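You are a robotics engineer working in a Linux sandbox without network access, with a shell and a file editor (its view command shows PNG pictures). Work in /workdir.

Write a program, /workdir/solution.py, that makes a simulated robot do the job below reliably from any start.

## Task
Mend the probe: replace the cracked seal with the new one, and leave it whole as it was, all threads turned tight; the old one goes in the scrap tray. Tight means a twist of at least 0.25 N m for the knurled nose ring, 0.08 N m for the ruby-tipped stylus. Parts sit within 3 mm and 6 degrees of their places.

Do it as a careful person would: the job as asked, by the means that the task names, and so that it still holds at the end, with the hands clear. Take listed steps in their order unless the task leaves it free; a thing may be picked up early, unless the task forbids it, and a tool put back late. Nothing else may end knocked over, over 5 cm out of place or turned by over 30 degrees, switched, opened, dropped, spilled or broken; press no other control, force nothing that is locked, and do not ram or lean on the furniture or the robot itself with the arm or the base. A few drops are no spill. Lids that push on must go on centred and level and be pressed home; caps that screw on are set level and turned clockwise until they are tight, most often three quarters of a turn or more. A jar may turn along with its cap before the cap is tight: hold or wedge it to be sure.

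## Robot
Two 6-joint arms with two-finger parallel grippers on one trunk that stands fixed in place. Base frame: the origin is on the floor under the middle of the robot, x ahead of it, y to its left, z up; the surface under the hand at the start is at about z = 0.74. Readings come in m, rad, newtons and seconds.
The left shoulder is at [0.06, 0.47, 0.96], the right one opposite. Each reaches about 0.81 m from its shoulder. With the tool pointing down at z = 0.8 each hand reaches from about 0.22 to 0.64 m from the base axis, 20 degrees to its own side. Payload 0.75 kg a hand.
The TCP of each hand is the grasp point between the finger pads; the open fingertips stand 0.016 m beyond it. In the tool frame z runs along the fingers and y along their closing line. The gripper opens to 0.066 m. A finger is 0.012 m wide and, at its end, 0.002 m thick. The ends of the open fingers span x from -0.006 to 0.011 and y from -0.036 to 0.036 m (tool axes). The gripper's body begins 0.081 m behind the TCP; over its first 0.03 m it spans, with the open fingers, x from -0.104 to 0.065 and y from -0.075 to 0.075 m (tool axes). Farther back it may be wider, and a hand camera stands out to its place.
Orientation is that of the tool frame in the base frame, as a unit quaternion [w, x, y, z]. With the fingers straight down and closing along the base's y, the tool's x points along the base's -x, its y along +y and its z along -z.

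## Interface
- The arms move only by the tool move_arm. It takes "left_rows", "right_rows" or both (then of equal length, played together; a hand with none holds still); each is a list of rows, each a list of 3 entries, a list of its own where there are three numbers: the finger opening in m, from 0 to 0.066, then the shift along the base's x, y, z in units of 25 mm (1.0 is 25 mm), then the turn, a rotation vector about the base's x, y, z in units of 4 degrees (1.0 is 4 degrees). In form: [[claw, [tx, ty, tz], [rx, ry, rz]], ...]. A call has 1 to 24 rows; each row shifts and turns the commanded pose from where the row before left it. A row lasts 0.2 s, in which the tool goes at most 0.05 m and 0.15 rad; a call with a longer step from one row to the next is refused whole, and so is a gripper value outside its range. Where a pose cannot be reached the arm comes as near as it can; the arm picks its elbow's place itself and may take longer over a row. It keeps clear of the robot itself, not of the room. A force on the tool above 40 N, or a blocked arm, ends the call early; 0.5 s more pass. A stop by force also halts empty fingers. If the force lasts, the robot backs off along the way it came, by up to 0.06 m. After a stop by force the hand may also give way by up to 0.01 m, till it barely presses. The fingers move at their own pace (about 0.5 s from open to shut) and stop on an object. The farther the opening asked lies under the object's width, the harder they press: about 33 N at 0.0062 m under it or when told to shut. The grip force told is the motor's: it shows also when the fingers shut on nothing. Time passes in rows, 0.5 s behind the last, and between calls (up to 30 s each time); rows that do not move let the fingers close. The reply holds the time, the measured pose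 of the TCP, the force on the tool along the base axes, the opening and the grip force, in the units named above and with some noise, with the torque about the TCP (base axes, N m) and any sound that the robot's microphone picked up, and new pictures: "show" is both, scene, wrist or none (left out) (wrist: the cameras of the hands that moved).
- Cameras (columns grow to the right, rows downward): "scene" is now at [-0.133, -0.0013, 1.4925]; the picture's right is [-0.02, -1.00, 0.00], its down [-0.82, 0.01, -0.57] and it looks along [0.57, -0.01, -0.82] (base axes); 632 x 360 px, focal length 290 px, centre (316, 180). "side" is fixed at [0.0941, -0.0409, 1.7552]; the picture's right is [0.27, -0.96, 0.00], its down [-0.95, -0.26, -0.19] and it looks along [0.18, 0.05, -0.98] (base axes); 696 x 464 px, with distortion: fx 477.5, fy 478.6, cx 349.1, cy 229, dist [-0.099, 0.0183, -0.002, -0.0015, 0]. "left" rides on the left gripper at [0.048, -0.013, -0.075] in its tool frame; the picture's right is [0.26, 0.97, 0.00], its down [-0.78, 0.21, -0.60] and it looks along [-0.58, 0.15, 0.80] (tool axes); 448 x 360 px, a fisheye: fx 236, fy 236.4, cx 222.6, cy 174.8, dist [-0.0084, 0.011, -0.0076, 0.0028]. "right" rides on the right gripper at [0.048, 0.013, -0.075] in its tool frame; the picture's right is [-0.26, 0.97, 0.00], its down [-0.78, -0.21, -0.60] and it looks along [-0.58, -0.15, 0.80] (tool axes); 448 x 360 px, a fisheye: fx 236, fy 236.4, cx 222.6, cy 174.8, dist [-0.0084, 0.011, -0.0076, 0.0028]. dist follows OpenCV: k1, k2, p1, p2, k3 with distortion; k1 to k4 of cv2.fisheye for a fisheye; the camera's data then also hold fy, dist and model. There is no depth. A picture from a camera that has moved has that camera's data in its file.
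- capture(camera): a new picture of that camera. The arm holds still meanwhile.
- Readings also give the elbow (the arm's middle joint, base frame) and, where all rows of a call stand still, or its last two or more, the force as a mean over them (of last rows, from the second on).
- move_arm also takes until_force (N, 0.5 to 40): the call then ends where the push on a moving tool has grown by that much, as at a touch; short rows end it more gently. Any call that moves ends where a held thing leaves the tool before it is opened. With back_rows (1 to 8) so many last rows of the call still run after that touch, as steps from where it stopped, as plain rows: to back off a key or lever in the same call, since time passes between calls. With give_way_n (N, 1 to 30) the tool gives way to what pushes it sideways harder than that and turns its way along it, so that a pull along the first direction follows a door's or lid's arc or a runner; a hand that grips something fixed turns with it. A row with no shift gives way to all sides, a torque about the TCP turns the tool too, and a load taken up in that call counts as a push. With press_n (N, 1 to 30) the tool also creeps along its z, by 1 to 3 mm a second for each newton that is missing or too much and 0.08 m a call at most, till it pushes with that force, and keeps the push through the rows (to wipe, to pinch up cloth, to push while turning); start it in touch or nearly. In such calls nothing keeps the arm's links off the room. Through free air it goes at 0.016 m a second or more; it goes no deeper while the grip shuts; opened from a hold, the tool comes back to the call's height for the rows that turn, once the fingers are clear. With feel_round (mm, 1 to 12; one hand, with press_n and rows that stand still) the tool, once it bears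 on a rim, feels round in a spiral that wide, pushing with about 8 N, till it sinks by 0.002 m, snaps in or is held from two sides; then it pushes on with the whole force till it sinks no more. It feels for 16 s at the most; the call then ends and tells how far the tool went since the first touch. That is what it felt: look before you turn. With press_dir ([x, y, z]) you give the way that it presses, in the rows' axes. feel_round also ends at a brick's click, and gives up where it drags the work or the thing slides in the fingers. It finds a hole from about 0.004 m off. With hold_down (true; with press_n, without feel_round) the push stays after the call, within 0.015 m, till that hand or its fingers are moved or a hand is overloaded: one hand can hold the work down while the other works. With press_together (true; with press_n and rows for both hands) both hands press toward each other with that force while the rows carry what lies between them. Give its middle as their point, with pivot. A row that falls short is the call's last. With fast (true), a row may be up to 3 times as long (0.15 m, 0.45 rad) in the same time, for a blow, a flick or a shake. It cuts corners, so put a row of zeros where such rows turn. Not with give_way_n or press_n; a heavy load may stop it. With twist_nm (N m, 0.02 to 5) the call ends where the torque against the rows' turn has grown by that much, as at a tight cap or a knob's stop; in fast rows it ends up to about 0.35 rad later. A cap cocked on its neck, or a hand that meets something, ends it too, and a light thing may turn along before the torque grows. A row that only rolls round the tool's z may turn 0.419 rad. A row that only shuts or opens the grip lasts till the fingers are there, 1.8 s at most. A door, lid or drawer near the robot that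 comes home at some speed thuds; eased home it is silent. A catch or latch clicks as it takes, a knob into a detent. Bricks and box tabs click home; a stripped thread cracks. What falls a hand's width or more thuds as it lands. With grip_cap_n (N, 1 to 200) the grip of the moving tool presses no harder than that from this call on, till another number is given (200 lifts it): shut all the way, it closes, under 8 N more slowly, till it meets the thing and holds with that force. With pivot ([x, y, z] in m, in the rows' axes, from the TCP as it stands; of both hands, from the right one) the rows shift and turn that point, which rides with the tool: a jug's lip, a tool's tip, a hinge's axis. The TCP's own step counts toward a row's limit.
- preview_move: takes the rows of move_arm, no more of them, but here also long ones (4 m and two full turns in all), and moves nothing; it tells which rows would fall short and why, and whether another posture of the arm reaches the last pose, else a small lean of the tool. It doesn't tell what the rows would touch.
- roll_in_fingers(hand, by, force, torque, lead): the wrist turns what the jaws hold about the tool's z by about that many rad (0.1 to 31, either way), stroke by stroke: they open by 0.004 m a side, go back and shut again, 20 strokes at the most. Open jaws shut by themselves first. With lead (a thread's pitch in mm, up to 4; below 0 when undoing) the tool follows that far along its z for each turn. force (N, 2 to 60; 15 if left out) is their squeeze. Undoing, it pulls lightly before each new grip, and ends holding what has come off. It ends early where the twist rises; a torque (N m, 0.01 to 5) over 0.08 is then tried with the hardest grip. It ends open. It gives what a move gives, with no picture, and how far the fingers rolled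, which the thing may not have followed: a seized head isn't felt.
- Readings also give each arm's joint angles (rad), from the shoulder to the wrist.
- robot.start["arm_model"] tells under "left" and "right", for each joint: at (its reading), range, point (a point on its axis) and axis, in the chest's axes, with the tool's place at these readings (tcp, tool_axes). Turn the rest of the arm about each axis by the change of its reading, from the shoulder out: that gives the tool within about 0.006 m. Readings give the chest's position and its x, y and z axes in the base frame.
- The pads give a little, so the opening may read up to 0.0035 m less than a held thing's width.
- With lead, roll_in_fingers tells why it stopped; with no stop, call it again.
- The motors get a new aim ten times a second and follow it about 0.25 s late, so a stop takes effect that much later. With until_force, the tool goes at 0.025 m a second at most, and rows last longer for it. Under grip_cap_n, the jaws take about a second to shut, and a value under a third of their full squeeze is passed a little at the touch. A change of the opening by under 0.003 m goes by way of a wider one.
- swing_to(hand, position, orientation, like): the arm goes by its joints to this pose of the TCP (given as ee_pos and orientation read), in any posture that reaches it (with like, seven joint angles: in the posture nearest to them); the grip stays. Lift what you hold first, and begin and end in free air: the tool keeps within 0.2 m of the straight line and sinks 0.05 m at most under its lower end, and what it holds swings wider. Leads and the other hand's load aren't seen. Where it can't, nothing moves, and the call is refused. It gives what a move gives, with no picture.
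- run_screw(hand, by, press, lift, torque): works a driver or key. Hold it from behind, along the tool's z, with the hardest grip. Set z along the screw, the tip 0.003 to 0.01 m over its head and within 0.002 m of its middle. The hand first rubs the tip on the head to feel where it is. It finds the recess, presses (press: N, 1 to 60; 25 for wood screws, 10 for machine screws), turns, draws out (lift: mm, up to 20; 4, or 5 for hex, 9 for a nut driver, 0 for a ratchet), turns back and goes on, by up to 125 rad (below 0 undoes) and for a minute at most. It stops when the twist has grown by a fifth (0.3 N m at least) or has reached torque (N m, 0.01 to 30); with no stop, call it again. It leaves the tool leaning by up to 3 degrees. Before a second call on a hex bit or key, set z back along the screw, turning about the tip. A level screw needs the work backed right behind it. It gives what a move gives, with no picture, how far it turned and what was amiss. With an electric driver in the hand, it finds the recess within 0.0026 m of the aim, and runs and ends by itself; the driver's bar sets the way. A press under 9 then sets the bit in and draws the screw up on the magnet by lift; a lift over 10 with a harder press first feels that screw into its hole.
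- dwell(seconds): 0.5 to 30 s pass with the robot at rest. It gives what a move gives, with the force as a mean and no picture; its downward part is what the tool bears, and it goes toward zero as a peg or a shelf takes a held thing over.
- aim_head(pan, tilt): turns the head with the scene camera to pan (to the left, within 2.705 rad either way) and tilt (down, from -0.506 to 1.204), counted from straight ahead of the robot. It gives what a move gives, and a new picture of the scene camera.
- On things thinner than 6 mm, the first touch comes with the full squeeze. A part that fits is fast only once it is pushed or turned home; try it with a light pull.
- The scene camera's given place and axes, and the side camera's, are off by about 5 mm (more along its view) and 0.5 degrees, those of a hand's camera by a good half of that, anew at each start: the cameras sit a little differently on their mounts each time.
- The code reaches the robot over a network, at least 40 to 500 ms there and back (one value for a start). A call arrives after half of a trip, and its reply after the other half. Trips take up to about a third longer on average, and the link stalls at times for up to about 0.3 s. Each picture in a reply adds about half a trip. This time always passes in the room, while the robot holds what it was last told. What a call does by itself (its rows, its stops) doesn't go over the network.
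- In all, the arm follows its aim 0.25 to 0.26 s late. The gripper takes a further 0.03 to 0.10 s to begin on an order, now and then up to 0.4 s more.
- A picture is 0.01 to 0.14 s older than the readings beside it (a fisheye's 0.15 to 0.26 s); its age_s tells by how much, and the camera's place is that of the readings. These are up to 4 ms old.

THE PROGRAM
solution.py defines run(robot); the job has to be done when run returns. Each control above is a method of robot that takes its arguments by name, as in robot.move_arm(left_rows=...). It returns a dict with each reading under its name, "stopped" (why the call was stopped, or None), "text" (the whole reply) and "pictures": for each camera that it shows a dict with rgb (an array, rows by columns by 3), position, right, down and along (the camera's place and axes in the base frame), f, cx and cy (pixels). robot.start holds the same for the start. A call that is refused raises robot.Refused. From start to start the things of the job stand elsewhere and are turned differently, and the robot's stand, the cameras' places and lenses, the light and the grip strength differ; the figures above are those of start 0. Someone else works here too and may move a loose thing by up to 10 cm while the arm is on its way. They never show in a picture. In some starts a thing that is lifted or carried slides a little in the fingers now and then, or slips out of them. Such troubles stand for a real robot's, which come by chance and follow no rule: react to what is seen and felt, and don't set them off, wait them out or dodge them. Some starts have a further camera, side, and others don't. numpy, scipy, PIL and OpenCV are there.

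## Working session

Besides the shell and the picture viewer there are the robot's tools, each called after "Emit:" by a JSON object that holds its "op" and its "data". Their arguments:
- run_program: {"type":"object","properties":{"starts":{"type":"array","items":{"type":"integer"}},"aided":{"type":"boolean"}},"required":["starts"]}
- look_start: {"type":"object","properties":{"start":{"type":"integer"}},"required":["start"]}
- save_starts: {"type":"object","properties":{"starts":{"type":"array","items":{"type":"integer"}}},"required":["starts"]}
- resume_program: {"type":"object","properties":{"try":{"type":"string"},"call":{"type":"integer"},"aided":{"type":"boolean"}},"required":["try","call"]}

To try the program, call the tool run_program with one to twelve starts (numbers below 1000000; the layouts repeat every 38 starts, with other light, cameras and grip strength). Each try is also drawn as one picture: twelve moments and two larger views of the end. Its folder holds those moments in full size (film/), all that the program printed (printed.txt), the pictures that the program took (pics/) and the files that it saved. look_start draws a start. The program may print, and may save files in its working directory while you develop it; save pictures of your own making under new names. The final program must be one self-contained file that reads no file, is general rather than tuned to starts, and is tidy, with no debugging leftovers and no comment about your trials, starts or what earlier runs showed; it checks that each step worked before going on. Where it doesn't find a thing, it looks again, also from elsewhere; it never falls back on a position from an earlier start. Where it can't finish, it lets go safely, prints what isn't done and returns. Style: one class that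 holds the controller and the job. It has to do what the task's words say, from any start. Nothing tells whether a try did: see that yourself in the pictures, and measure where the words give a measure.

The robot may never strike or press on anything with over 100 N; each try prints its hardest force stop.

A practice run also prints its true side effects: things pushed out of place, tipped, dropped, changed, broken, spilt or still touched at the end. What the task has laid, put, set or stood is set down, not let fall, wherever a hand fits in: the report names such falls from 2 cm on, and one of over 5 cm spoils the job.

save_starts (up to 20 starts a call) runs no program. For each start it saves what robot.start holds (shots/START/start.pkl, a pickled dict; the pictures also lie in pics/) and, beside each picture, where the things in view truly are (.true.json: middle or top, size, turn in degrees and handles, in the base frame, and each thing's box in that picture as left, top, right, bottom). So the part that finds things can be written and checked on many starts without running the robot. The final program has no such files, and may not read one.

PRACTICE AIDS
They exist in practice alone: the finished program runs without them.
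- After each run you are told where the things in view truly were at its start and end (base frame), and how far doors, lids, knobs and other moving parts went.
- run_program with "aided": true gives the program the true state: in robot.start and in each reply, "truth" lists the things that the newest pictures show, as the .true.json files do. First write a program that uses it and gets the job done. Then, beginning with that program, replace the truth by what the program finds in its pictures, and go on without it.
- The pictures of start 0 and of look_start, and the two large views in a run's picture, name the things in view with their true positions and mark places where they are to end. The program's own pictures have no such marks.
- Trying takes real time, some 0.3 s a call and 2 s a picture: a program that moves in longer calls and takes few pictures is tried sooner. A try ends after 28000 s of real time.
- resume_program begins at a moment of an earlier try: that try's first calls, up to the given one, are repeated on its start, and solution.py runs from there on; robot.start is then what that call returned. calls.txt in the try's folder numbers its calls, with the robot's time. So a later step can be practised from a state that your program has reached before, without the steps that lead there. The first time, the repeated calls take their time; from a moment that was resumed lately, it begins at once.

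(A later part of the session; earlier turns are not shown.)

```bash
cd /workdir && cat src/a_geom.py src/b_vis.py
```

```text
"""Replace the seal of a touch probe with two soft arms, guided by the hand cameras.

The stylus and the nose ring are unscrewed and stood on the table, the cracked seal goes
into the scrap tray, the new one on to the probe, and ring and stylus are screwed tight.
"""
from itertools import cycle
from types import SimpleNamespace

import cv2
import numpy as np
from scipy.spatial.transform import Rotation

MM = 0.001
UP = np.array([0.0, 0.0, 1.0])
DOWN = np.diag([-1.0, 1.0, -1.0])   # the tool pointing straight down
TABLE = 0.74
FLOOR = 4 * MM * UP                 # the scrap tray's floor, over its foot
RISE = 3 * MM                       # the start of a thread, over its part's seat
OPEN = 0.066
TIP = 16 * MM                       # the fingertips, beyond the TCP
DEEP = 3.5 * MM                     # the fingertips, over the table when they take a part
WRIST = 0.2                         # the wrist, behind the TCP
STRETCH = 0.6                       # the most that the wrist is sent from the shoulder
JOINTS = [0, 1, 3, 4, 5, 6]         # those of the joint readings that move
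SLACK = np.array([4.5, 12, 6.5, 1, 2, 5]) * 1e-3   # how far friction lets each joint trail, rad
STIFFNESS = 155                     # of shoulder and elbow, N m per rad
SAG = 0.05                          # rad per metre of reach
STROKE = 2.7                        # the wrist's roll to either side
CARRY, CLEAR = 0.17, 0.21           # the TCP's travelling height without and with the stylus on the probe
GAZES = (0, 0.95), (0.3, 0.85), (-0.3, 0.85), (0, 1.15)   # the head's pan and tilt
TIPPING = -0.63, 0.85               # the tool's lean before and after it gives the ring a quarter turn
LEANS = sorted(np.arange(-7, 12) * 0.06, key=abs)
GRID = np.dstack(np.broadcast_arrays(np.arange(0.1, 0.9, 0.005)[:, None], np.arange(-0.6, 0.6, 0.005), TABLE))


class Mishap(Exception):
    """A step did not turn out as meant."""


# ---------------------------------------------------------------- poses

def turn(vector):
    return Rotation.from_rotvec(vector).as_matrix()


def rotvec(matrix):
    return Rotation.from_matrix(matrix).as_rotvec()


def frame(rotation=np.eye(3), position=(0, 0, 0)):
    pose = np.eye(4)
    pose[:3, :3], pose[:3, 3] = rotation, position
    return pose


def inverse(pose):
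    return frame(pose[:3, :3].T, -pose[:3, :3].T @ pose[:3, 3])


def apply(pose, points):
    return np.asarray(points) @ pose[:3, :3].T + pose[:3, 3]


def shifted(pose, by):
    return frame(pose[:3, :3], pose[:3, 3] + by)


def difference(goal, pose):
    """Shift and turn, along the base's axes, that take pose to goal."""
    return np.r_[goal[:3, 3] - pose[:3, 3], rotvec(goal[:3, :3] @ pose[:3, :3].T)]


def level(point, height=0.0):
    """The point at this height above the table, over or under the given one."""
    return np.array([point[0], point[1], TABLE + height])


def in_workspace(place):
    return place[0] < 0.8 and abs(place[1]) < 0.6


def length(vector):
    return np.linalg.norm(vector, axis=-1)


def unit(vector):
    return vector / (length(vector)[..., None] + 1e-12)


# ---------------------------------------------------------------- shapes
# A shape is a list of convex solids, from back to front as seen from above: their
# corners, and the picture channel that is higher inside their outline than outside.

def lathe(*profile, sides=48):
    angle = np.arange(sides) * 2 * np.pi / sides
    return np.vstack([np.c_[r * np.cos(angle), r * np.sin(angle), np.full(sides, z)]
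                      for r, z in profile]) * MM


def block(xs, ys, zs):
    return np.array([[x, y, z] for x in xs for y in ys for z in zs]) * MM


def raised(shape, height):
    return [(corners + height * UP, channel) for corners, channel in shape]


def fingers(gap):
    shape = []
    for side in (-1, 1):
        tip = block((-1.3, 8.5), (0, 1.9), (16,))
        root = block((-12.9, 15.2), (3.2, 16.1), (-16.9,))
        tip, root = ((part + [0, gap / 2, 0]) * [1, side, 1] for part in (tip, root))
        shape += [(np.vstack([tip, root]), 'black'), (root, None)]
    return shape


HOLDER = [(block((-67.15, -40), (-11.67, 11.67), (0, 4.5)), 'red'),
          (block((40, 67.15), (-11.67, 11.67), (0, 4.5)), 'red'),
          (np.vstack([block((-44.6, 44.6), (-40.4, 40.4), (1.2, 33.6)),
                      block((-43.4, 43.4), (-41.6, 41.6), (1.2, 33.6)),
                      block((-43.2, 43.2), (-40.2, 40.2), (0, 35))]), 'red')]
BODY = HOLDER + [(lathe((32.15, 52.5)), 'grey'), (lathe((23, 52.5), (23, 86)), None)]
RING = [(lathe((23.85, 0.5), (23.85, 17.2)), None), (lathe((23.85, 17.2), (16, 23)), 'black')]
LOOSE_RING = [(lathe((23.85, 0.5), (23.85, 17.2), (16, 23)), 'black')]
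RUBY = lathe(*[(2.7 * np.cos(a), 48 + 2.7 * np.sin(a)) for a in np.linspace(-1.4, 1.4, 9)], sides=20)
SHAFT = lathe((2, 20), (2, 47), sides=12)
HUB, CONE = lathe((8.9, 0), (8.9, 11.4)), lathe((8.9, 11.4), (2, 20))
STYLUS = [(HUB, None), (CONE, 'light'), (SHAFT, None), (RUBY, 'ruby')]
LOOSE_STYLUS = [(HUB, None), (CONE, 'any'), (SHAFT, 'any'), (RUBY, 'ruby')]
SEAL = lathe((15, 0), (16, 1), (16, 9), (15, 10))
TRAY = [(np.vstack([lathe((5, 0), (8, 28), sides=16) + at for at in block((-47, 47), (-37, 37), (0,))]), 'red')]


def make_part(name, colour, mark, width, opening, seat, hold, fitted, loose=None, turns=0, tight=0.0):
    """A part of the probe; lengths in mm.

    mark: width and height of its coloured patch. seat: height of its foot on the probe.
    hold: where its axis lies along the tool's x, and how far above its seat the fingertips stay.
    """
    return SimpleNamespace(name=name, colour=colour, mark=np.array(mark) * MM, width=width * MM, opening=opening * MM,
                           seat=seat * MM, hold=np.array(hold) * MM, fitted=fitted, loose=loose or fitted,
                           thread=2 * np.pi * turns, engaged=2 * np.pi * turns, tight=tight,
                           place=None, in_hand=None, hole=0.0)


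def between(a, b, count):
    return np.linspace(a, b, count).reshape(-1, 3)


def rim(x, y, z):
    corners = block((-x, x), (-y, y), (z,))
    return between(corners, corners[[1, 3, 0, 2]], 12)


def clearance(tool, opening, points):
    """The least distance from the gripper at pose tool to any of the points."""
    half = opening / 2 / MM
    boxes = np.array([[(-6, -half - 8, 2), (11, half + 8, 16)], [(-13, -half - 16, -17), (16, half + 16, 2)],
                      [(-20, -half - 28, -81), (20, half + 28, -17)], [(-35, -75, -220), (35, 75, -81)],
                      [(-104, -45, -220), (-35, 45, -81)], [(35, -35, -130), (65, 35, -65)]]) * MM
    local = apply(inverse(tool), points)[:, None]
    outside = np.maximum(boxes[:, 0] - local, local - boxes[:, 1])
    return (length(np.maximum(outside, 0)) + np.minimum(outside.max(-1), 0)).min()


def platform_gap(tool):
    """How far the gripper stays from the robot's own platform as it comes to pose tool along its axis."""
    corners = np.vstack([block((0,), (-35, 35), (16,)), block((-28, 28), (-61, 61), (-57, -81)),
                         block((-15, 15), (-75, 75), (-81,)), block((60,), (-10, 10), (-81,))])
    swept = apply(tool, between(corners, corners - 0.12 * UP, 13))
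    return np.maximum(swept[:, 0] - 0.175, swept[:, 2] - 0.846).min()


# ---------------------------------------------------------------- pictures

def make_view(picture):
    rgb = cv2.GaussianBlur(np.asarray(picture['rgb'], np.float32), (0, 0), 0.7)
    even = rgb * (170 / (cv2.blur(rgb.mean(2), (81, 81)) + 50))[..., None]
    red, green, blue = cv2.split(even)
    axes = np.array([picture['right'], picture['down'], picture['along']]).T
    return SimpleNamespace(
        rgb=rgb, pose=frame(turn(rotvec(axes)), picture['position']),
        focal=np.array([picture['f'], picture.get('fy', picture['f'])]),
        centre=np.array([picture['cx'], picture['cy']]),
        lens=np.r_[np.asarray(picture['dist'])[::-1], 1] if picture.get('model') == 'fisheye' else None,
        hidden=np.zeros(red.shape, bool),
        channels=dict(red=red - green, ruby=red - 1.5 * green, grey=green - red, green=green - red,
                      light=(red + green + blue) / 3, black=-red, any=even))


def project(view, points):
    """Pixels of points given in the camera's frame."""
    points = np.atleast_2d(points)
    off = length(points[:, :2]) + 1e-12
    angle = np.arctan2(off, points[:, 2])
    if view.lens is None:
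        radius = np.tan(np.minimum(angle, 1.5))
    else:
        radius = angle * np.polyval(view.lens, angle ** 2)
    return points[:, :2] * (radius / off)[:, None] * view.focal + view.centre


def rays(view, pixels):
    """Directions of pixels in the camera's frame."""
    flat = (np.atleast_2d(pixels) - view.centre) / view.focal
    radius = length(flat) + 1e-12
    angle = np.arctan(radius)
    for _ in range(0 if view.lens is None else 6):
        angle = radius / np.polyval(view.lens, angle ** 2)
    return np.c_[flat * (np.sin(angle) / radius)[:, None], np.cos(angle)]


def pixel_values(image, pixels):
    rows = np.clip(np.rint(pixels[..., 1]), 0, image.shape[0] - 1).astype(int)
    columns = np.clip(np.rint(pixels[..., 0]), 0, image.shape[1] - 1).astype(int)
    return image[rows, columns]


def in_picture(view, pixels):
    return ((pixels > 3) & (pixels < np.array(view.hidden.shape[::-1]) - 4)).all(-1)


def hide(view, corners):
    """Mark what a convex solid (camera frame) covers in the picture."""
    cover = np.zeros(view.hidden.shape, np.uint8)
    cv2.fillConvexPoly(cover, cv2.convexHull(np.rint(project(view, corners)).astype(np.int32)), 1)
    view.hidden |= cv2.dilate(cover, np.ones((7, 7))) > 0


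def outline(view, shape, pose, spacing=3.0):
    """Visible outline of a shape at pose (camera frame): channel, points, pixels, normals."""
    hulls = []
    for corners, _ in shape:
        seen = apply(pose, corners)
        flat = seen[:, :2] / np.maximum(seen[:, 2:], 1e-3)
        order = cv2.convexHull(flat.astype(np.float32), returnPoints=False)[:, 0]
        sides = np.roll(flat[order], -1, 0) - flat[order]
        outward = unit(np.c_[sides[:, 1], -sides[:, 0]])
        hulls.append((corners[order], outward, (flat[order] * outward).sum(1)))
    pieces = []
    for index, (_, channel) in enumerate(shape):
        if channel is None:
            continue
        loop = np.vstack([hulls[index][0], hulls[index][0][:1]])
        way = np.r_[0, np.cumsum(length(np.diff(project(view, apply(pose, loop)), axis=0)) + 1e-9)]
        count = int(np.clip(way[-1] / spacing, 10, 200))
        at = (np.arange(count) + 0.5) / count * way[-1]
        side = np.searchsorted(way, at) - 1
        along = np.diff(loop, axis=0)[side]
        points = loop[side] + along * ((at - way[side]) / np.diff(way)[side])[:, None]
        seen = apply(pose, points)
        pixels = project(view, seen)
        keep = (seen[:, 2] > 0.01) & in_picture(view, pixels) & ~pixel_values(view.hidden, pixels)
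        flat = seen[:, :2] / np.maximum(seen[:, 2:], 1e-3)
        for other, (_, outward, offset) in enumerate(hulls):
            if other > index or (other < index and shape[other][1] == channel):
                keep &= (flat @ outward.T - offset).max(1) > 2 / view.focal[0]
        tangent = project(view, apply(pose, points + unit(along) * 1e-4)) - pixels
        if keep.any():
            normals = unit(np.c_[tangent[:, 1], -tangent[:, 0]])
            pieces.append((channel, points[keep], pixels[keep], normals[keep]))
    return pieces


def contrast(inner, outer):
    """How far a channel falls from inner to outer; for colours, how far they differ."""
    return inner - outer if inner.ndim == 2 else 0.6 * length(inner - outer)


def find_edges(image, pixels, normals, reach):
    """Where, along each normal, the image falls most steeply, and by how much."""
    steps = np.arange(-reach - 1.5, reach + 1.6, 0.5)
    spots = pixels[:, None] + normals[:, None] * steps[None, :, None]
    values = cv2.remap(image, spots.astype(np.float32), None, cv2.INTER_LINEAR, borderMode=cv2.BORDER_REPLICATE)
    fall = contrast(values[:, :-4], values[:, 4:])
    before, here, after, steps = fall[:, :-2], fall[:, 1:-1], fall[:, 2:], steps[3:-3]
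    peaks = here * ((here >= before) & (here >= after))
    best = np.arange(len(pixels)), np.argmax(peaks * np.exp(-0.5 * (steps / reach) ** 2), 1)
    bend = np.minimum(before[best] - 2 * here[best] + after[best], -1e-6)
    offset = steps[best[1]] + np.clip(0.25 * (before[best] - after[best]) / bend, -0.5, 0.5)
    return pixels + normals * offset[:, None], peaks[best]


def slide_onto(view, shape, pose, span):
    """Slide a shape over the picture, by up to span pixels, to where its outline fits best."""
    pieces = outline(view, shape, pose, 5.0)
    if not pieces:
        return pose
    steps = np.arange(-span, span + 1, 2.0)
    shifts = np.stack(np.meshgrid(steps, steps), -1).reshape(-1, 1, 2)
    score = 0
    for channel, _, pixels, normals in pieces:
        inner, outer = (pixel_values(view.channels[channel], pixels + shifts + side * normals) for side in (-3, 3))
        score = score + np.clip(contrast(inner, outer), -10, 35).sum(1)
    middle = np.vstack([piece[2] for piece in pieces]).mean(0)
    old, new = rays(view, [middle, middle + shifts[np.argmax(score), 0]])
    distance = length(apply(pose, np.vstack([piece[1] for piece in pieces]).mean(0)))
    return shifted(pose, (new - old) * distance)


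def fit_shape(view, shape, pose, freedom, reaches=(9, 6, 4, 3, 2, 2)):
    """Fit a shape's outline to the picture.

    freedom is how far the pose may be off: shifts along and turns about the shape's own axes.
    Gives the pose, the share of the visible outline that fits, and that outline's point count.
    """
    def moved(change):
        return pose @ frame(turn(change[3:] * freedom[3:]), change[:3] * freedom[:3])

    freedom, change = np.asarray(freedom, float), np.zeros(6)
    for reach in reaches:
        pieces = outline(view, shape, moved(change))
        if not pieces:
            return pose, 0.0, 0
        found = [find_edges(view.channels[channel], pixels, normals, reach) for channel, _, pixels, normals in pieces]
        points, normals = (np.vstack([piece[k] for piece in pieces]) for k in (1, 3))
        edges, strength = (np.concatenate([pair[k] for pair in found]) for k in (0, 1))

        def misses(change):
            return ((project(view, apply(moved(change), points)) - edges) * normals).sum(1)

        scale = max(0.4, reach / 5)
        for _ in range(3):
            miss = misses(change)
            slope = np.array([misses(change + step) - miss for step in np.eye(6) * 1e-3]).T * 1e3
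            weight = (strength > 7) * np.minimum(strength / 25, 1) ** 2 / (scale ** 2 + miss ** 2) / 4
            change = change - np.linalg.solve(slope.T @ (slope * weight[:, None]) + np.eye(6),
                                              slope.T @ (weight * miss) + change)
    return moved(change), float(np.mean((abs(misses(change)) < 0.9) & (strength > 7))), len(points)


def fit_part(view, shape, mask, pose, freedom):
    """As fit_shape, for a thing of the mask's colour; gives the pose and the share, 0 where the colour is wrong."""
    pose, share, count = fit_shape(view, shape, pose, freedom, (7, 5, 3, 2, 2))
    middle = project(view, apply(pose, shape[-1][0].mean(0)))
    inside = [middle + (piece[2] - middle) * size for piece in outline(view, shape[-1:], pose) for size in (0.7, 0.87)]
    return pose, share * (count > 12 and pixel_values(mask, np.vstack([middle] + inside)).mean() > 0.22)


def on_table(view, pixels, height=0.0):
    """Where the rays through pixels reach a height above the table."""
    ways = rays(view, pixels) @ view.pose[:3, :3].T
    return view.pose[:3, 3] + ways * (TABLE + height - view.pose[2, 3]) / np.minimum(ways[:, 2:], -1e-3)


def values_at(view, image, points):
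    """An image's values at points of the base frame, and which of these the picture holds."""
    pixels = project(view, apply(inverse(view.pose), points))
    return pixel_values(image, pixels), in_picture(view, pixels) & ~pixel_values(view.hidden, pixels)


def table_colour(view, points):
    samples, shown = values_at(view, view.rgb, points.reshape(-1, 3))
    return np.median(samples[shown] if shown.any() else samples, 0)


def colours(view, table):
    """Masks of the job's colours, judged against the table's colour in that camera."""
    tint = np.log((view.rgb + 4) / (table + 4))
    warm, light, cool = tint[..., 0] - tint[..., 1], tint[..., 1], tint[..., 2] - tint[..., 1]
    masks = dict(table=(abs(warm) < 0.07) & (abs(cool) < 0.1) & (light > -1),
                 paper=(abs(warm + 0.16) < 0.08) & (cool > 0.1) & (light > -0.3),
                 steel=(warm < -0.04) & (cool > 0.07) & (light > -1),
                 black=(abs(warm + 0.15) < 0.2) & (cool > 0.03) & (light < -0.6),
                 brown=(abs(warm - 0.22) < 0.15) & (cool < -0.09) & (light < -0.3),
                 red=warm > 0.17, ruby=(warm > 0.4) & (cool > 0.1), green=warm < -0.45)
    return {name: mask & ~view.hidden for name, mask in masks.items()}


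def hole_tint(view, foot):
    """How much of the table's hue shows through the hole of the ring at foot; it shows when the ring is upside down."""
    hue = np.log((view.rgb[..., 0] + 4) / (view.rgb[..., 2] + 4))
    hole, around = (np.median(values_at(view, hue, foot + lathe((radius, -3.5)))[0]) for radius in (1.5, 10))
    return hole - around


def spots(view, masks, colour, width, height):
    """Where on the table patches of a colour lie that may be a thing of this width, largest first."""
    count, labels, stats, middles = cv2.connectedComponentsWithStats(masks[colour].astype(np.uint8))
    ground = masks['table'] if colour in ('ruby', 'black') else masks['table'] | masks['red']
    found = []
    for index in sorted(range(1, count), key=lambda index: -stats[index, 4])[:30]:
        place = on_table(view, middles[index], height)[0]
        size = width * view.focal[0] / length(place - view.pose[:3, 3])
        if max(3, 0.1 * size ** 2) < stats[index, 4] < 2.5 * size ** 2 + 10:
            patch = (labels == index).astype(np.uint8)
            around = cv2.dilate(patch, np.ones((13, 13))) > cv2.dilate(patch, np.ones((5, 5)))
            if ground[around].mean() > 0.2 and in_workspace(place):
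                found.append(place - height * UP)
    return found


def match_red(view, masks, shape, pose):
    """Slide a shape over the table to where its red faces meet red, with table round them; gives pose and overlap."""
    faces = np.zeros(view.hidden.shape, np.uint8)
    for corners, channel in shape:
        pixels = project(view, apply(inverse(view.pose) @ pose, corners))
        cv2.fillConvexPoly(faces, cv2.convexHull(np.int32(pixels * 16)), int(channel == 'red'), shift=4)
    middle = project(view, apply(inverse(view.pose), pose[:3, 3]))[0]

    def cut(mask, half):
        return cv2.warpAffine(np.float32(mask), np.c_[np.eye(2), half - np.rint(middle)], (2 * half + 1,) * 2)

    faces, red, table = cut(faces, 45), cut(masks['red'], 75), cut(masks['table'], 75)
    margin = cv2.dilate(faces, np.ones((13, 13))) - faces
    met, stray, ground = (cv2.matchTemplate(image, pattern, cv2.TM_CCORR)
                          for image, pattern in ((red, faces), (red, margin), (table, margin)))
    _, overlap, _, corner = cv2.minMaxLoc(met / (faces.sum() + stray + 1) * (ground > 0.2 * margin.sum()))
    return frame(pose[:3, :3], on_table(view, middle + corner - 30)[0]), overlap


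def find_red(view, masks, shape):
    """The pose at which a red thing of this shape stands on the table, or None."""
    _, _, stats, middles = cv2.connectedComponentsWithStats(masks['red'].astype(np.uint8))
    guesses = [match_red(view, masks, shape, frame(turn(yaw * UP), level(place)))[0]
               for place in on_table(view, middles[1:][stats[1:, 4] > 100], 25 * MM) if in_workspace(place)
               for yaw in np.radians(np.arange(0, 180, 5))]
    pose, overlap = max((match_red(view, masks, shape, guess) for guess in guesses),
                        key=lambda match: match[1], default=(None, 0))
    if overlap < 0.72:
        return None
    return view.pose @ fit_shape(view, shape, inverse(view.pose) @ pose, [0.01, 0.01, 0, 0, 0, 0.2], (2, 2, 2))[0]


def find_leaflet(view, masks):
    """Where on GRID the scene picture shows bare table, and the two ends of the leaflet's foot."""
    table, shown = values_at(view, masks['table'], GRID.reshape(-1, 3))
    bare = cv2.morphologyEx((table & shown).reshape(GRID.shape[:2]).astype(np.uint8), cv2.MORPH_OPEN, np.ones((5, 5)))
    top = cv2.fillConvexPoly(np.zeros_like(bare), cv2.convexHull(largest_patch(bare)), 1)
    paper = values_at(view, masks['paper'], GRID.reshape(-1, 3))[0].reshape(top.shape) & cv2.erode(top, np.ones((5, 5)))
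    patch = largest_patch(cv2.morphologyEx(paper, cv2.MORPH_OPEN, np.ones((2, 2))))
    columns, rows = cv2.convexHull(patch)[:, 0].T
    corners = GRID[rows, columns]
    chords = [(a, b) for a in corners for b in corners if np.cross(unit(b - a), corners - a)[:, 2].max() < 12 * MM]
    foot = min(chords, key=lambda ends: np.cross(ends[1] - ends[0], unit(ends[0] - view.pose[:3, 3]))[2])
    return bare & top, foot


def largest_patch(mask):
    contours = cv2.findContours(mask, cv2.RETR_EXTERNAL, cv2.CHAIN_APPROX_SIMPLE)[0]
    return max(contours, key=cv2.contourArea, default=np.zeros((1, 1, 2), np.int32))
```

```bash
cd /workdir && cat src/c_ctl.py; cat src/dev.py; cat l ev
```

```text
class Mender:
    """The controller of both arms, and the job."""

    def __init__(self, robot):
        self.robot = robot
        self.state = robot.start
        self.hands = {}
        for name in ('left', 'right'):
            model = robot.start['arm_model'][name]
            chest = np.array(robot.start['chest position'])
            hand = SimpleNamespace(name=name, model=model, chest=chest, shoulder=chest + model['point'][1],
                                   opening=OPEN, slack=np.zeros(6), bias=np.zeros(6), load=None,
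                                   table=None, parked=False, barred=[])
            hand.aim = DOWN
            hand.mount = inverse(self.reading(hand)) @ make_view(robot.start['pictures'][name]).pose
            self.hands[name] = hand
        self.stylus = make_part('stylus', 'ruby', (5.5, 48), 16.7, 40, 111, (0.5, 4.5), STYLUS, LOOSE_STYLUS, 4, 0.08)
        self.ring = make_part('nose ring', 'black', (48, 15), 47.6, 66, 86, (0.5, 9), RING, LOOSE_RING, 3, 0.25)
        self.old_seal = make_part('cracked seal', 'brown', (32, 7), 30.4, 52, 94, (3, 4.5), [(SEAL, 'any')])
        self.new_seal = make_part('new seal', 'green', (32, 7), 30.4, 52, 94, (3, 4.5), [(SEAL, 'green')])
        self.parts = [self.stylus, self.ring, self.old_seal, self.new_seal]
        self.gazes = cycle(GAZES)
        self.worker = self.probe = self.tray = self.leaflet = self.bare = None

    # ------------------------------------------------------------ readings

    def read(self, hand, what):
        return np.array(self.state[f'{hand.name}_{what}'], float)

    def reading(self, hand):
        return frame(Rotation.from_quat(np.roll(self.read(hand, 'orientation'), -1)).as_matrix(),
                     self.read(hand, 'ee_pos'))

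    def heading(self, hand, position):
        """The turn about the vertical that points x from the shoulder at position."""
        out = position[:2] - hand.shoulder[:2]
        return turn(np.arctan2(out[1], out[0]) * UP)

    def corrected(self, hand, pose, sign=1):
        """A read pose with the error that the camera last found taken out (sign -1: put back in)."""
        tilt = turn(sign * self.heading(hand, pose[:3, 3]) @ hand.bias[3:])
        return frame(tilt @ pose[:3, :3], pose[:3, 3] + sign * hand.bias[:3])

    def pose(self, hand):
        return self.corrected(hand, self.reading(hand))

    def rolled(self, hand, pose):
        """How far the wrist is rolled at pose, anticlockwise from above."""
        across = self.heading(hand, pose[:3, 3]).T @ pose[:3, 1]
        return np.arctan2(-across[0], across[1])

    def stretch(self, hand, pose):
        """The distance from shoulder to wrist at pose."""
        return length(apply(self.corrected(hand, pose, -1), -WRIST * UP) - hand.shoulder)

    def kinematics(self, hand, angles):
        """The tool's pose and its Jacobian at these joint angles."""
        model, chain, lines = hand.model, frame(position=hand.chest), []
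        for angle, joint in zip(angles, JOINTS):
            axis, point = unit(np.array(model['axis'][joint])), np.array(model['point'][joint])
            lines.append((chain[:3, :3] @ axis, apply(chain, point)))
            swing = turn(axis * (angle - model['at'][joint]))
            chain = chain @ frame(swing, point - swing @ point)
        tool = chain @ frame(turn(rotvec(np.array(model['tool_axes']).T)), model['tcp'])
        return tool, np.array([np.r_[np.cross(axis, tool[:3, 3] - point), axis] for axis, point in lines]).T

    def holds(self, hand, part):
        return abs(self.read(hand, 'finger_gap') - part.width) < 3 * MM

    def sits_well(self, part):
        """Whether a held part is in line with the tool, centred and deep enough in the fingers."""
        across, _, depth = part.in_hand[:3, 3] - [part.hold[0], 0, TIP + DEEP]
        return abs(part.in_hand[0, 2]) < 0.05 and abs(across) < 4 * MM and depth < 5 * MM

    def loose(self, but):
        return [part for part in self.parts if part is not but and part.place is not None]

    def holder(self, part):
        return next((hand for hand in self.hands.values() if hand.load is part), None)

    # ------------------------------------------------------------ motion

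    def call(self, control, **arguments):
        self.state = getattr(self.robot, control)(**arguments)
        return self.state

    def sag(self, hand):
        """The turn by which the commanded pose lies above the arm as it hangs in its soft joints."""
        return SAG * np.cross(self.read(hand, 'ee_pos') - hand.shoulder, UP)

    def step(self, hand, move=np.zeros(6), pace=0.03, swing=0.14, rest=0, **options):
        """Shift and turn the commanded pose by move, at pace metres and swing radians a row."""
        move = np.asarray(move, float)
        count = max(1, int(np.ceil(max(length(move[:3]) / pace, length(move[3:]) / swing))))
        row = [hand.opening, (move[:3] / count / 0.025).tolist(), (np.degrees(move[3:]) / count / 4).tolist()]
        rows = [row] * count + [[hand.opening, [0, 0, 0], [0, 0, 0]]] * rest
        for first in range(0, len(rows), 24):
            if self.call('move_arm', **{hand.name + '_rows': rows[first:first + 24]}, **options)['stopped']:
                break
        hand.aim = turn(move[3:]) @ hand.aim
        read = self.reading(hand)[:3, :3]
        if 'now the measured one' in self.state['text'] or length(rotvec(hand.aim @ read.T)) > 0.1:
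            hand.aim = turn(self.sag(hand)) @ read
        if hand.load and not self.holds(hand, hand.load):
            raise Mishap(f'the {hand.load.name} slipped')

    def nudge(self, hand, move, **options):
        """A step that also takes up the slack of the joints that change direction."""
        before = self.read(hand, 'joint angles')[JOINTS]
        tool, jacobian = self.kinematics(hand, before)
        reach = length(tool[:2, 3] - WRIST * tool[:2, 2] - hand.shoulder[:2])
        width = SLACK * [1, reach / 0.5, 1, 1, 1, 1]
        torques = -(jacobian[:3].T + np.cross(jacobian[3:].T, -WRIST * tool[:3, 2])) @ self.read(hand, 'wrist_force')
        hand.slack[1:3] = (torques[1:3] + [0.9 * reach, 0.2]) / STIFFNESS
        weighted = jacobian.T * [1, 1, 1, 0.04, 0.04, 0.04]
        wanted = np.linalg.solve(weighted @ jacobian + 2e-5 * np.eye(6), weighted @ move)
        extra = (np.sign(wanted) * width - hand.slack) * np.clip(abs(wanted) / 0.004, 0, 1)
        self.step(hand, move + jacobian @ extra, **options)
        went = self.read(hand, 'joint angles')[JOINTS] - before
        hand.slack = np.where(abs(went) > 0.005, np.sign(went) * width,
                              np.clip(hand.slack + wanted + extra - went, -width, width))

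    def go(self, hand, goal, within=3 * MM, tries=9, **options):
        """Bring the tool to goal, correcting by the readings; it stays just above what it meets short of goal."""
        goal = self.in_reach(hand, goal)
        for attempt in range(tries + 1):
            pose = self.pose(hand)
            if self.read(hand, 'wrist_force')[2] > 9 and 0 < pose[2, 3] - goal[2, 3] < 7 * MM:
                goal = shifted(goal, (pose[2, 3] - goal[2, 3] + 2 * MM) * UP)
            miss = difference(goal, pose)
            placed = length(miss[:2]) < within + attempt * 0.15 * MM and abs(miss[2]) < max(within, 1.5 * MM)
            aligned = length(miss[3:5]) < 0.008 + 5 * within and abs(miss[5]) < 0.1
            if attempt == tries or (placed and aligned):
                break
            if length(miss[3:]) > 0.15:
                sweep = self.heading(hand, goal[:3, 3]) @ self.heading(hand, pose[:3, 3]).T
                lead = sweep @ hand.aim @ pose[:3, :3].T @ sweep.T
                miss[3:] = rotvec(lead @ goal[:3, :3] @ hand.aim.T)
            if attempt < 2 or length(miss[3:5]) > 0.02 or abs(miss[2]) > 4 * MM:
                self.nudge(hand, miss * (1 if attempt < 2 else 0.7), **options)
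            else:
                self.step(hand, miss * [0.7, 0.7, 0.5, 0.5, 0.5, 0.5], **options)
            if self.state['stopped'] or self.read(hand, 'wrist_force')[2] > 25:
                hand.barred.append(goal)
                raise Mishap(f'the {hand.name} arm met something')
        if length(miss[:3]) > 2 * within + 3 * MM:
            hand.barred.append(goal)
            raise Mishap(f'the {hand.name} arm did not get to its place')

    def sink(self, hand, goal, stride=4 * MM):
        """Lower the tool to goal in short steps that correct its drift; ends early where it bears."""
        for _ in range(30):
            pose = self.pose(hand)
            miss = difference(goal, pose)
            if miss[2] > -1 * MM:
                return
            drop = np.clip(-miss[2], 2 * MM, stride)
            self.nudge(hand, np.r_[0.7 * miss[:2], -drop, 0.5 * miss[3:]])
            if pose[2, 3] - self.pose(hand)[2, 3] < drop / 2 and self.read(hand, 'wrist_force')[2] > 5.5:
                return

    def roll(self, hand, angle, swing=0.4, **options):
        """Roll the wrist, anticlockwise from above."""
        self.step(hand, np.r_[0, 0, 0, -angle * hand.aim[:, 2]], swing=swing, **options)

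    def rise(self, hand, height):
        """Draw the tool back along its own axis to a height above the table."""
        pose = self.pose(hand)
        way = pose[:3, 2] / pose[2, 2] if pose[2, 2] > -0.99 else UP
        if pose[2, 3] < TABLE + height - 10 * MM:
            self.go(hand, shifted(pose, way * (TABLE + height - pose[2, 3])), 8 * MM)

    def travel(self, hand, goal, within=8 * MM):
        """Go to a pose above the things on the table, with the other arm out of the way."""
        for other in self.hands.values():
            if other is not hand:
                self.park(other)
        hand.parked = False
        self.rise(hand, self.headroom())
        angle = self.rolled(hand, goal) - self.rolled(hand, self.pose(hand))
        if abs(angle) > 1:
            self.roll(hand, angle)
        self.go(hand, goal, within)

    def park(self, hand):
        if not hand.parked:
            self.rise(hand, self.headroom())
            self.roll(hand, -self.rolled(hand, self.pose(hand)))
            self.go(hand, self.upright(hand, hand.shoulder * [1, 1.06, 1] + [0.16, 0, 0.09]), 20 * MM, pace=0.04)
            hand.parked = True

    def grip(self, hand, opening, **options):
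        hand.opening = opening
        self.step(hand, rest=1, **options)

    def unhand(self, hand, opening):
        hand.load = None
        self.grip(hand, opening)

    def ease(self, hand):
        """Take the push off the tool and set it upright where it stands."""
        rotation = turn(0.7 * self.sag(hand) + np.cross(UP, self.pose(hand)[:3, 2])) @ self.reading(hand)[:3, :3]
        try:
            self.call('swing_to', hand=hand.name, position=(self.read(hand, 'ee_pos') + 6 * MM * UP).tolist(),
                      orientation=np.roll(Rotation.from_matrix(rotation).as_quat(), 1).tolist(),
                      like=self.read(hand, 'joint angles').tolist())
            hand.aim = rotation
        except self.robot.Refused:
            self.nudge(hand, np.r_[2 * MM * UP, 0, 0, 0])

    # ------------------------------------------------------------ planning

    def headroom(self):
        """The height at which the tool passes over the probe."""
        return CLEAR if self.stylus.place is None else CARRY

    def upright(self, hand, position, roll=0.0, lean=0.0):
        return frame(self.heading(hand, position) @ turn(roll * UP) @ turn([0, -lean, 0]) @ DOWN, position)

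    def lookout(self, hand, place, height):
        """A pose within reach from which the hand's camera has a place in view."""
        out = level(place) - level(hand.shoulder)
        return self.upright(hand, level(hand.shoulder + unit(out) * min(length(out) - 0.025, 0.56), height))

    def in_reach(self, hand, pose):
        """pose, leaning outward as far as the arm's reach asks."""
        lean = turn(self.heading(hand, pose[:3, 3]) @ [0, -0.004, 0])
        for _ in range(250):
            if self.stretch(hand, pose) > STRETCH:
                pose = frame(lean @ pose[:3, :3], pose[:3, 3])
        return pose

    def grasp(self, hand, part, foot, roll=0.0, lean=0.0):
        """The tool's pose that holds a part standing on foot."""
        above = part.hold[1] if foot[2] > TABLE + part.seat / 2 else DEEP + 4 * MM * abs(lean)
        pose = self.upright(hand, foot + above * UP, roll, lean)
        return pose @ frame(position=(-part.hold[0], 0, -TIP))

    def obstacles(self, but):
        """Points on all that the gripper must not meet on its way to a part."""
        tip = 162 if self.stylus.place is None else 117
        column = lathe((32, 52), (24, 75), (24, 109 if self.ring.place is None else 94), (5, 117), (3, tip), sides=12)
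        back = np.cross(UP, unit(self.leaflet[0] - self.leaflet[1])) * 0.135 + 0.265 * UP
        foot = between(*self.leaflet, 25) - back * [0.1, 0.1, 0]
        points = [apply(self.probe, np.vstack([rim(45, 42, 35), rim(67, 12, 6), column])),
                  apply(self.tray, rim(54, 44, 28)), between(foot, foot + back, 18)]
        points += [part.place + corners[::4] for part in self.loose(but) for corners, _ in part.loose]
        return np.vstack(points)

    def stance(self, hand, part, foot, leans):
        """The best way for a hand to hold a part at foot, and its merit: clear of things, upright, unrolled."""
        points = self.obstacles(part)
        points = points[np.argsort(length(points - foot - 0.1 * UP))[:700]]
        best = None, -np.inf
        for lean in leans:
            for roll in np.radians(sorted(range(-150, 151, 10), key=abs)):
                pose = self.grasp(hand, part, foot, roll, lean)
                stretch = self.stretch(hand, pose)
                cost = abs(lean) * (1 + abs(roll)) + 0.05 * abs(roll) + 8 * max(stretch - STRETCH + 20 * MM, 0)
                cost += 150 * max(6 * MM - platform_gap(self.corrected(hand, pose, -1)), 0)
                cost += sum(length(difference(pose, barred) * [4, 4, 0, 1, 1, 1]) < 0.4 for barred in hand.barred)
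                if 2 - cost > best[1] and stretch < STRETCH - 4 * MM:
                    room = min(clearance(pose @ frame(position=-back * UP), part.opening, points)
                               for back in (0, 0.05, 0.1))
                    best = max(best, (pose, 2 * min(room / (16 * MM), 1) - cost), key=lambda choice: choice[1])
        return best

    def free_spot(self, part, hands):
        """A bare place near the probe at which each of these hands can stand a part and take it."""
        room = cv2.distanceTransform(self.bare, cv2.DIST_L2, 5) * 0.005 / 0.04
        room = np.minimum(room, length(GRID - self.probe[:3, 3]) / 0.12)
        room = np.minimum(room, length(GRID - self.tray[:3, 3]) / 0.1)
        for other in self.loose(but=part):
            room = np.minimum(room, length(GRID - other.place) / 0.08)
        merit = np.minimum(room, 1) - length(GRID - self.probe[:3, 3])
< truncated lines 276-287 >
...)[::5, ::5] > 0]

        def merit(choice):
            place, roll = choice
            poses = [self.upright(hand, place + 20 * MM * UP, roll, lean) for lean in (0, *TIPPING)]
            room = min(min(clearance(pose, OPEN, points), platform_gap(pose), 0.05) for pose in poses)
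            return room - abs(length(place - level(hand.shoulder)) - 0.45) ** 2 * 2 - 0.03 * abs(place[1])

        return max(((place, roll) for place in places for roll in (-2, -1.6, -1.2, 1.2, 1.6, 2)), key=merit)

    # ------------------------------------------------------------ seeing

    def look(self, hand):
        """A picture of the hand's camera, taken once the arm has come to rest."""
        self.step(hand, show='wrist')
        view = make_view(self.state['pictures'][hand.name])
        for corners, _ in fingers(float(self.read(hand, 'finger_gap')))[::2]:
            for shares in ((0, 0.6), (0.6, 1.2), (1.2, 1.6)):
                piece = np.vstack([corners[:4] + (corners[4:] - corners[:4]) * share for share in shares])
                hide(view, apply(inverse(hand.mount), piece))
        view.pose = self.pose(hand) @ hand.mount
        return view

    def overview(self, pan=0.0, tilt=0.95):
        """A picture of the whole table with both arms aside, and its colours."""
        for hand in self.hands.values():
            self.park(hand)
        view = make_view(self.call('aim_head', pan=pan, tilt=tilt)['pictures']['scene'])
        return view, colours(view, table_colour(view, GRID[32:80, 100:180]))

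    def survey(self):
        """Find the probe, the tray, the leaflet, the new seal and the bare table."""
        for _ in GAZES:
            view, masks = self.overview(*next(self.gazes))
            self.probe = find_red(view, masks, BODY + raised(RING, self.ring.seat))
            self.tray = find_red(view, masks, TRAY)
            if self.probe is not None and self.tray is not None:
                self.bare, self.leaflet = find_leaflet(view, masks)
                self.new_seal.place = next(iter(spots(view, masks, 'green', *self.new_seal.mark)), None)
                return
        raise Mishap('the probe and the scrap tray were not both found')

    def calibrate(self, hand):
        """Find how the hand's camera sits, from its fingers, and how far the arm's readings are off."""
        position = self.lookout(hand, self.probe[:3, 3], 0.22)[:3, 3]
        self.travel(hand, self.upright(hand, position))
        view = self.look(hand)
        view.hidden[:] = False
        nominal = inverse(hand.mount)
        shape = [(apply(nominal, corners), channel) for corners, channel in fingers(OPEN)]
        freedom = [3 * MM, 3 * MM, 5 * MM] + [0.004] * 3
        pose, share, _ = fit_shape(view, shape, frame(), freedom, (16, 12, 8, 5, 3, 2, 2))
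        if share > 0.7:
            hand.mount = inverse(pose @ nominal)
        for roll in (0, 0.5, -0.5):
            self.go(hand, self.upright(hand, position, roll), 10 * MM)
            view = self.look(hand)
            if self.sight_probe(hand, view, [self.ring, self.stylus], shift=0.03, tilt=0.08, span=90):
                hand.table = table_colour(view, GRID[self.bare > 0])
                return
        raise Mishap(f'the {hand.name} camera does not find the probe')

    def sight_probe(self, hand, view, parts, shift=5 * MM, tilt=0.003, span=20):
        """Measure the tool's true pose against the probe, which is screwed to the table."""
        shape = BODY + [solid for part in parts for solid in raised(part.fitted, part.seat)]
        guess = inverse(view.pose) @ self.probe
        slants = [(0, 0, 0)] + [(x, y, 0) for x in (-tilt, tilt) for y in (-tilt, tilt) if tilt > 0.05]
        guesses = [guess] + [slide_onto(view, shape, guess @ frame(turn(slant)), span) for slant in slants]
        fits = [fit_shape(view, shape, guess, [shift] * 3 + [tilt, tilt, 0.06]) for guess in guesses]
        seen, share, count = max(fits, key=lambda fit: fit[1])
        if share < 0.55 or count < 50:
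            return False
        view.pose = self.probe @ inverse(seen)
        hand.bias = difference(view.pose @ inverse(hand.mount), self.reading(hand))
        hand.bias[3:] = self.heading(hand, self.read(hand, 'ee_pos')).T @ hand.bias[3:]
        return True

    def sight_part(self, hand, part, shape=None):
        """Look for a part standing loose, or lying as shape; notes where it is."""
        view, freedom = self.look(hand), [0.01, 0.01, 0.005, 0.005, 0.005, 0.15 if shape else 0]
        masks, shape = colours(view, hand.table), shape or part.loose
        guesses = [inverse(view.pose) @ frame(position=place)
                   for place in spots(view, masks, part.colour, *part.mark)[:5]]
        if part.place is not None:
            guesses.append(inverse(view.pose) @ frame(position=part.place))
        guesses += [slide_onto(view, shape, shifted(guess, -nearer * unit(guess[:3, 3])), 24)
                    for guess in guesses for nearer in (0, 8 * MM)]
        fits = [fit_part(view, shape, masks[part.colour], guess, freedom) for guess in guesses]
        found = [((view.pose @ seen)[:3, 3], share) for seen, share in fits
                 if share > 0.45 and length((hand.mount @ seen)[:2, 3]) < 0.18]
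        if found:
            last = found[0][0] if part.place is None else part.place
            part.place = max(found, key=lambda match: match[1] + 0.2 * (length(match[0] - last) < 25 * MM))[0]
            if part is self.ring:
                part.hole = (part.hole + hole_tint(view, part.place)) / 2
        return bool(found)

    def sight_load(self, hand, view):
        """Measure how the held part sits in the fingers (a seal's outline tells no slant); masks it out of the view."""
        part = hand.load
        held = inverse(hand.mount) @ part.in_hand
        seen, share, _ = max((fit_shape(view, part.loose, guess, [2 * MM, 0.5 * MM, 2 * MM, 0.005, 0.01, 0])
                              for guess in (held, slide_onto(view, part.loose, held, 20))), key=lambda fit: fit[1])
        for slant in (-0.1, 0.1, -0.25, 0.25, -0.4, 0.4) if part.thread else ():
            guess = held @ frame(turn([0, slant, 0]), (-slant * 8 * MM, 0, 0))
            askew, better, _ = fit_shape(view, part.loose, guess, [3 * MM, 0.5 * MM, 2 * MM, 0.005, 0.15, 0])
            if better > share + 0.05 and abs(held[:3, 0] @ askew[:3, 2]) * max(part.mark / [2, 1]) > 3.3 * MM:
                seen, share = askew, better
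        if share > 0.4:
            part.in_hand = hand.mount @ seen
        for corners, _ in part.loose:
            hide(view, apply(inverse(hand.mount) @ part.in_hand, corners))

    def sight_tray(self, hand):
        """Measure where the scrap tray stands, looking past the held part."""
        view = self.look(hand)
        self.sight_load(hand, view)
        guess = slide_onto(view, TRAY, inverse(view.pose) @ self.tray, 30)
        seen, share, count = fit_shape(view, TRAY, guess, [0.02, 0.02, 0.003, 0.005, 0.005, 0.1])
        if share < 0.5 or count < 30:
            tray = find_red(*self.overview(), TRAY)
            self.tray = self.tray if tray is None else tray
            raise Mishap('the scrap tray is not where it was')
        self.tray = view.pose @ seen

    def lies_in_tray(self, hand, part):
        """Whether the tray's red shows all round a part."""
        view = self.look(hand)
        red, shown = values_at(view, colours(view, hand.table)['red'], part.place + lathe((20, 0)))
        return shown.any() and red[shown].mean() > 0.6 and part.place[2] < self.tray[2, 3] + 15 * MM

    def sight_fitted(self, view, part):
        """How far above its seat a part is on the probe; None if it is not on it."""
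        seat = inverse(view.pose) @ shifted(self.probe, part.seat * UP)
        seen, share = fit_part(view, part.fitted, colours(view, self.worker.table)[part.colour], seat,
                               [0.5 * MM, 0.5 * MM, 3 * MM, 0.005, 0.005, 0])
        return (inverse(seat) @ seen)[2, 3] if share > 0.3 else None

import zlib, pickle, time, traceback
np.set_printoptions(precision=2, suppress=True, linewidth=200)
class Dev(Mender):
    def __init__(s, robot):
        s.f = open('log.txt', 'w'); s.n = 0; s.views = []; s.snaps = {}; s.rec = []
        outer = s
        class R:
            Refused = robot.Refused; start = robot.start
            def __getattr__(_, name):
                def f(**k):
                    outer.snap(); outer.n += 1
                    r = getattr(robot, name)(**k)
                    if r.get('pictures'):
                        outer.pic = list(r['pictures'].values())[0]
                    if name == 'aim_head': pickle.dump((outer.pic, getattr(outer, 'known', {})), open('scene%d.pkl' % outer.n, 'wb'))
                    if name == 'capture':
                        b = outer.brief(r)
                        if b: outer.log('   truth', b)
                    return r
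                return f
        if STATE:
            s.__dict__.update(pickle.loads(zlib.decompress(STATE))); s.robot = R()
        else:
            super().__init__(R()); s.log(s.brief(robot.start))
    def log(s, *a): print(s.n, *a, file=s.f, flush=True)
    def where(s, hand):
        p = s.pose(hand); o = s.probe[:3, 3] if s.probe is not None else 0
        return 'p%s tilt%s q6 %.2f gap %.1f/%.0fN F%s T%s' % (np.round((p[:3, 3] - o) * 1e3, 1), np.round(np.degrees(p[:2, 2]), 1), s.read(hand, 'joint angles')[6], s.read(hand, 'finger_gap') * 1e3, s.read(hand, 'finger_force'), s.read(hand, 'wrist_force').round(0).astype(int), s.read(hand, 'ft_torque'))
    def call(s, control, **k):
        r = super().call(control, **k)
        h = k.get('hand') or ('left' if 'left_rows' in k else 'right')
        s.rec.append((s.n, control, k, {a: b for a, b in r.items() if a.startswith(h) or a in ('t', 'stopped', 'truth')}))
        extra = [l for l in r['text'].split('\n') if not l.startswith(('left_', 'right_', 'chest', 'head', 't:')) and 'joints allow' not in l and 'mean' not in l and 'stops so far' not in l]
        if k.get('show'): b = s.brief(r); b and s.log('   truth', b); return r
        s.log(' ', control[:4], h[0], {a: (round(b, 3) if isinstance(b, float) else b) for a, b in k.items() if not a.endswith('rows') and a not in ('hand', 'position', 'orientation', 'like')} or '', 't%.0f' % r['t'], s.where(s.hands[h]), ' | '.join(extra).replace('the commanded pose is now the measured one', 'RESET').replace('hand out of reach, approached as far as the arm can', 'OOR')[:260], s.brief(r))
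        return r
    def look(s, hand, *a, **k):
        v = super().look(hand, *a, **k)
        s.views.append(dict(n=s.n, hand=hand.name, rgb=np.array(s.pic['rgb']), load=hand.load and (hand.load.name, hand.load.in_hand), table=hand.table, pose=v.pose, focal=v.focal, centre=v.centre, lens=v.lens, hidden=np.packbits(v.hidden), mount=hand.mount, tool=s.pose(hand), probe=s.probe, gap=float(s.read(hand, 'finger_gap')), truth=dict(getattr(s, 'known', {})), reading=s.reading(hand), bias=hand.bias.copy()))
        return v
    def snap(s):
        d = {k: v for k, v in s.__dict__.items() if k not in ('f', 'views', 'robot', 'snaps', 'rec', 'pic', 'stance', 'fetch')}
        d['state'] = {k: v for k, v in s.state.items() if k != 'pictures'}
        s.snaps[s.n] = zlib.compress(pickle.dumps(d), 1)
    def checkpoint(s, name): s.log('CHECKPOINT', name)
    def truth(s, cam):
        r = s.robot.capture(camera=cam)
        s.log('TRUTH', s.brief(r))
    def brief(s, r):
        out = ''
        if not hasattr(s, 'last'): s.last = {}
        if not hasattr(s, 'known'): s.known = {}
        for t in r.get('truth') or []:
            s.known[t['name']] = t
            if any(w in t['name'] for w in ('seal', 'nose ring', 'stylus', 'scrap tray', 'leaflet')) and 'centre' in t:
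                if not hasattr(s, 'origin'): s.origin = np.array([q for q in r['truth'] if 'nose ring' in q['name']][0]['centre'][:2] + [TABLE])
                o = s.origin
                x = '%s%s y%d t%d' % (t['name'][:3], np.rint((np.array(t['centre']) - o) * 1e3).astype(int), t['yaw'], t['tilt'])
                if s.last.get(t['name']) != x: out += ' <' + x + '>'
                s.last[t['name']] = x
        return out
    def finish(s):
        pickle.dump(s.rec, open('rec.pkl', 'wb')); s.snap(); pickle.dump(s.snaps, open('snaps.pkl', 'wb')); pickle.dump(s.views, open('views.pkl', 'wb')); s.f.close()
    def steps(s): return Mender.steps(s)[getattr(s, 'done', 0):]
    def persist(s, *a, **k):
        r = Mender.persist(s, *a, **k); s.done = getattr(s, 'done', 0) + 1; return r
_fits = []
_fit_shape = fit_shape
def fit_shape(*a, **k):
    r = _fit_shape(*a, **k); _fits.append('%.2f/%d' % r[1:]); return r
def _wrap(name):
    def f(s, *a, **k):
        del _fits[:]
        r = getattr(Mender, name)(s, *a, **k)
        o = s.probe[:3, 3]
        x = ('bias %s %s' % (np.round(a[0].bias[:3] * 1e3, 1), np.round(np.degrees(a[0].bias[3:]), 1)) if name == 'sight_probe' else
             '%s%s %s' % (a[1].name, ' h%.2f' % a[1].hole * bool(a[1].hole), a[1].place is not None and np.round((a[1].place - o) * 1e3, 1)) if name == 'sight_part' else
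             '%s %s' % (np.round(a[0].load.in_hand[:3, 3] * 1e3, 1), np.round(np.degrees(a[0].load.in_hand[:2, 2]), 1)) if name == 'sight_load' else '')
        s.log(name.upper(), np.round((r - o) * 1e3) if name == 'free_spot' else round(r * 1e3, 1) if isinstance(r, float) else r, x, *_fits[:3], '..', max(_fits, default=''))
        return r
    setattr(Dev, name, f)
for _n in ('sight_probe', 'sight_part', 'sight_load', 'sight_fitted', 'comes_off', 'free_spot', 'lies_in_tray'): _wrap(_n)
def _tray(s, hand):
    try: Mender.sight_tray(s, hand)
    finally: s.log('TRAY', np.round((s.tray[:3, 3] - s.probe[:3, 3]) * 1e3, 1), _fits[8:9])
Dev.sight_tray = _tray
def _enter(name):
    def f(s, *a, **k):
        s.log('>>', name, *[x.name for x in a if hasattr(x, 'name')])
        return getattr(Mender, name)(s, *a, **k)
    setattr(Dev, name, f)
for _n in ('calibrate', 'find', 'pick_up', 'release', 'scrap', 'remove', 'set_on', 'tighten', 'refit', 'recover', 'let_go', 'turn_over', 'seize'): _enter(_n)
def run(robot):
    m = Dev(robot)
    def init(e, text): m.log('MISHAP', text); print(m.n, end=' ')
    Mishap.__init__ = init
    try: experiment(m)
    except Exception: m.log(traceback.format_exc()); print(traceback.format_exc()[-600:])
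    finally: m.finish()
#!/bin/bash
./lg.sh $1 $2 $3 400 | sed -e 's/T\[[^ ]* [^ ]* \([^]]*\)\]/T\1/; s/gap //; s/ t[0-9]* p/ p/; s/SIGHT_//; s/True //; s/tilt//; s/q6 /q/; s/\/3[0-9]N//; s/\/0N//; s/stopped in row [0-9]* ://; s/  */ /g' | cut -c1-${4:-200}
#!/bin/bash
./l $1 $2 $3 135 | awk '/MISHAP|turn_over|set_on nose/{print; next} /PART nose/{h=$1" "$5; next} /knu/{match($0,/<knu[^>]*>/); s=substr($0,RSTART,RLENGTH); match(s,/t[0-9]+>/); t=substr(s,RSTART+1)+0; if (h) print h; h=""; if (t-l>6||l-t>6) print $1,s; l=t}' | sed 's/nose ring //' | tr '\n' ';'; echo
```

```bash
cd /workdir && ls runs | tail -8 && for r in runs/059*; do echo $r; grep -a MISHAP $r/log.txt | head -12; done
```

```text
057_start1186
058_start1186
059_start1190
059_start1197
059_start1200
059_start1207
059_start1212
059_start480917
runs/059_start1190
283 MISHAP upset done
291 MISHAP the nose ring is not where it was
303 MISHAP the nose ring is not where it was
313 MISHAP the nose ring is not where it was
runs/059_start1197
268 MISHAP the nose ring is not where it was
318 MISHAP upset done
runs/059_start1200
297 MISHAP the nose ring is not where it was
353 MISHAP upset done
runs/059_start1207
321 MISHAP the left arm did not get to its place
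330 MISHAP the nose ring went out of sight
371 MISHAP the left arm did not get to its place
runs/059_start1212
295 MISHAP upset done
runs/059_start480917
317 MISHAP upset done
331 MISHAP the nose ring slipped
```

```bash
cd /workdir && sed -n 268,298p src/c_ctl.py
```

```text
    def free_spot(self, part, hands):
        """A bare place near the probe at which each of these hands can stand a part and take it."""
        room = cv2.distanceTransform(self.bare, cv2.DIST_L2, 5) * 0.005 / 0.04
        room = np.minimum(room, length(GRID - self.probe[:3, 3]) / 0.12)
        room = np.minimum(room, length(GRID - self.tray[:3, 3]) / 0.1)
        for other in self.loose(but=part):
            room = np.minimum(room, length(GRID - other.place) / 0.08)
        merit = np.minimum(room, 1) - length(GRID - self.probe[:3, 3])
        for hand, limit in zip(hands, (0.575, 0.6)):
            merit -= 5 * np.maximum(length((GRID - hand.bias[:3] - hand.shoulder)[..., :2]) - limit, 0)
            merit -= 100 * np.maximum(0.29 + hand.bias[0] - GRID[..., 0], 0) ** 2
        places = GRID[::3, ::3].reshape(-1, 3)
        merit = merit[::3, ::3].ravel()
        return places[max(np.argsort(-merit)[:8], key=lambda index: merit[index] + 0.3 * sum(
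            self.stance(hand, part, places[index], LEANS)[1] for hand in hands))]

    def turning_spot(self, hand):
        """A bare place, and a roll of the wrist, at which a hand can lean far to both sides."""
        points = self.obstacles(hand.load)
        places = GRID[::5, ::5][cv2.erode(self.bare, np.ones((21, 21)), borderValue=0)[::5, ::5] > 0]

        def merit(choice):
            place, roll = choice
            poses = [self.upright(hand, place + 20 * MM * UP, roll, lean) for lean in (0, *TIPPING)]
            room = min(min(clearance(pose, OPEN, points), platform_gap(pose), 0.05) for pose in poses)
            return room - abs(length(place - level(hand.shoulder)) - 0.45) ** 2 * 2 - 0.03 * abs(place[1])

        return max(((place, roll) for place in places for roll in (-2, -1.6, -1.2, 1.2, 1.6, 2)), key=merit)

    # ------------------------------------------------------------ seeing
```

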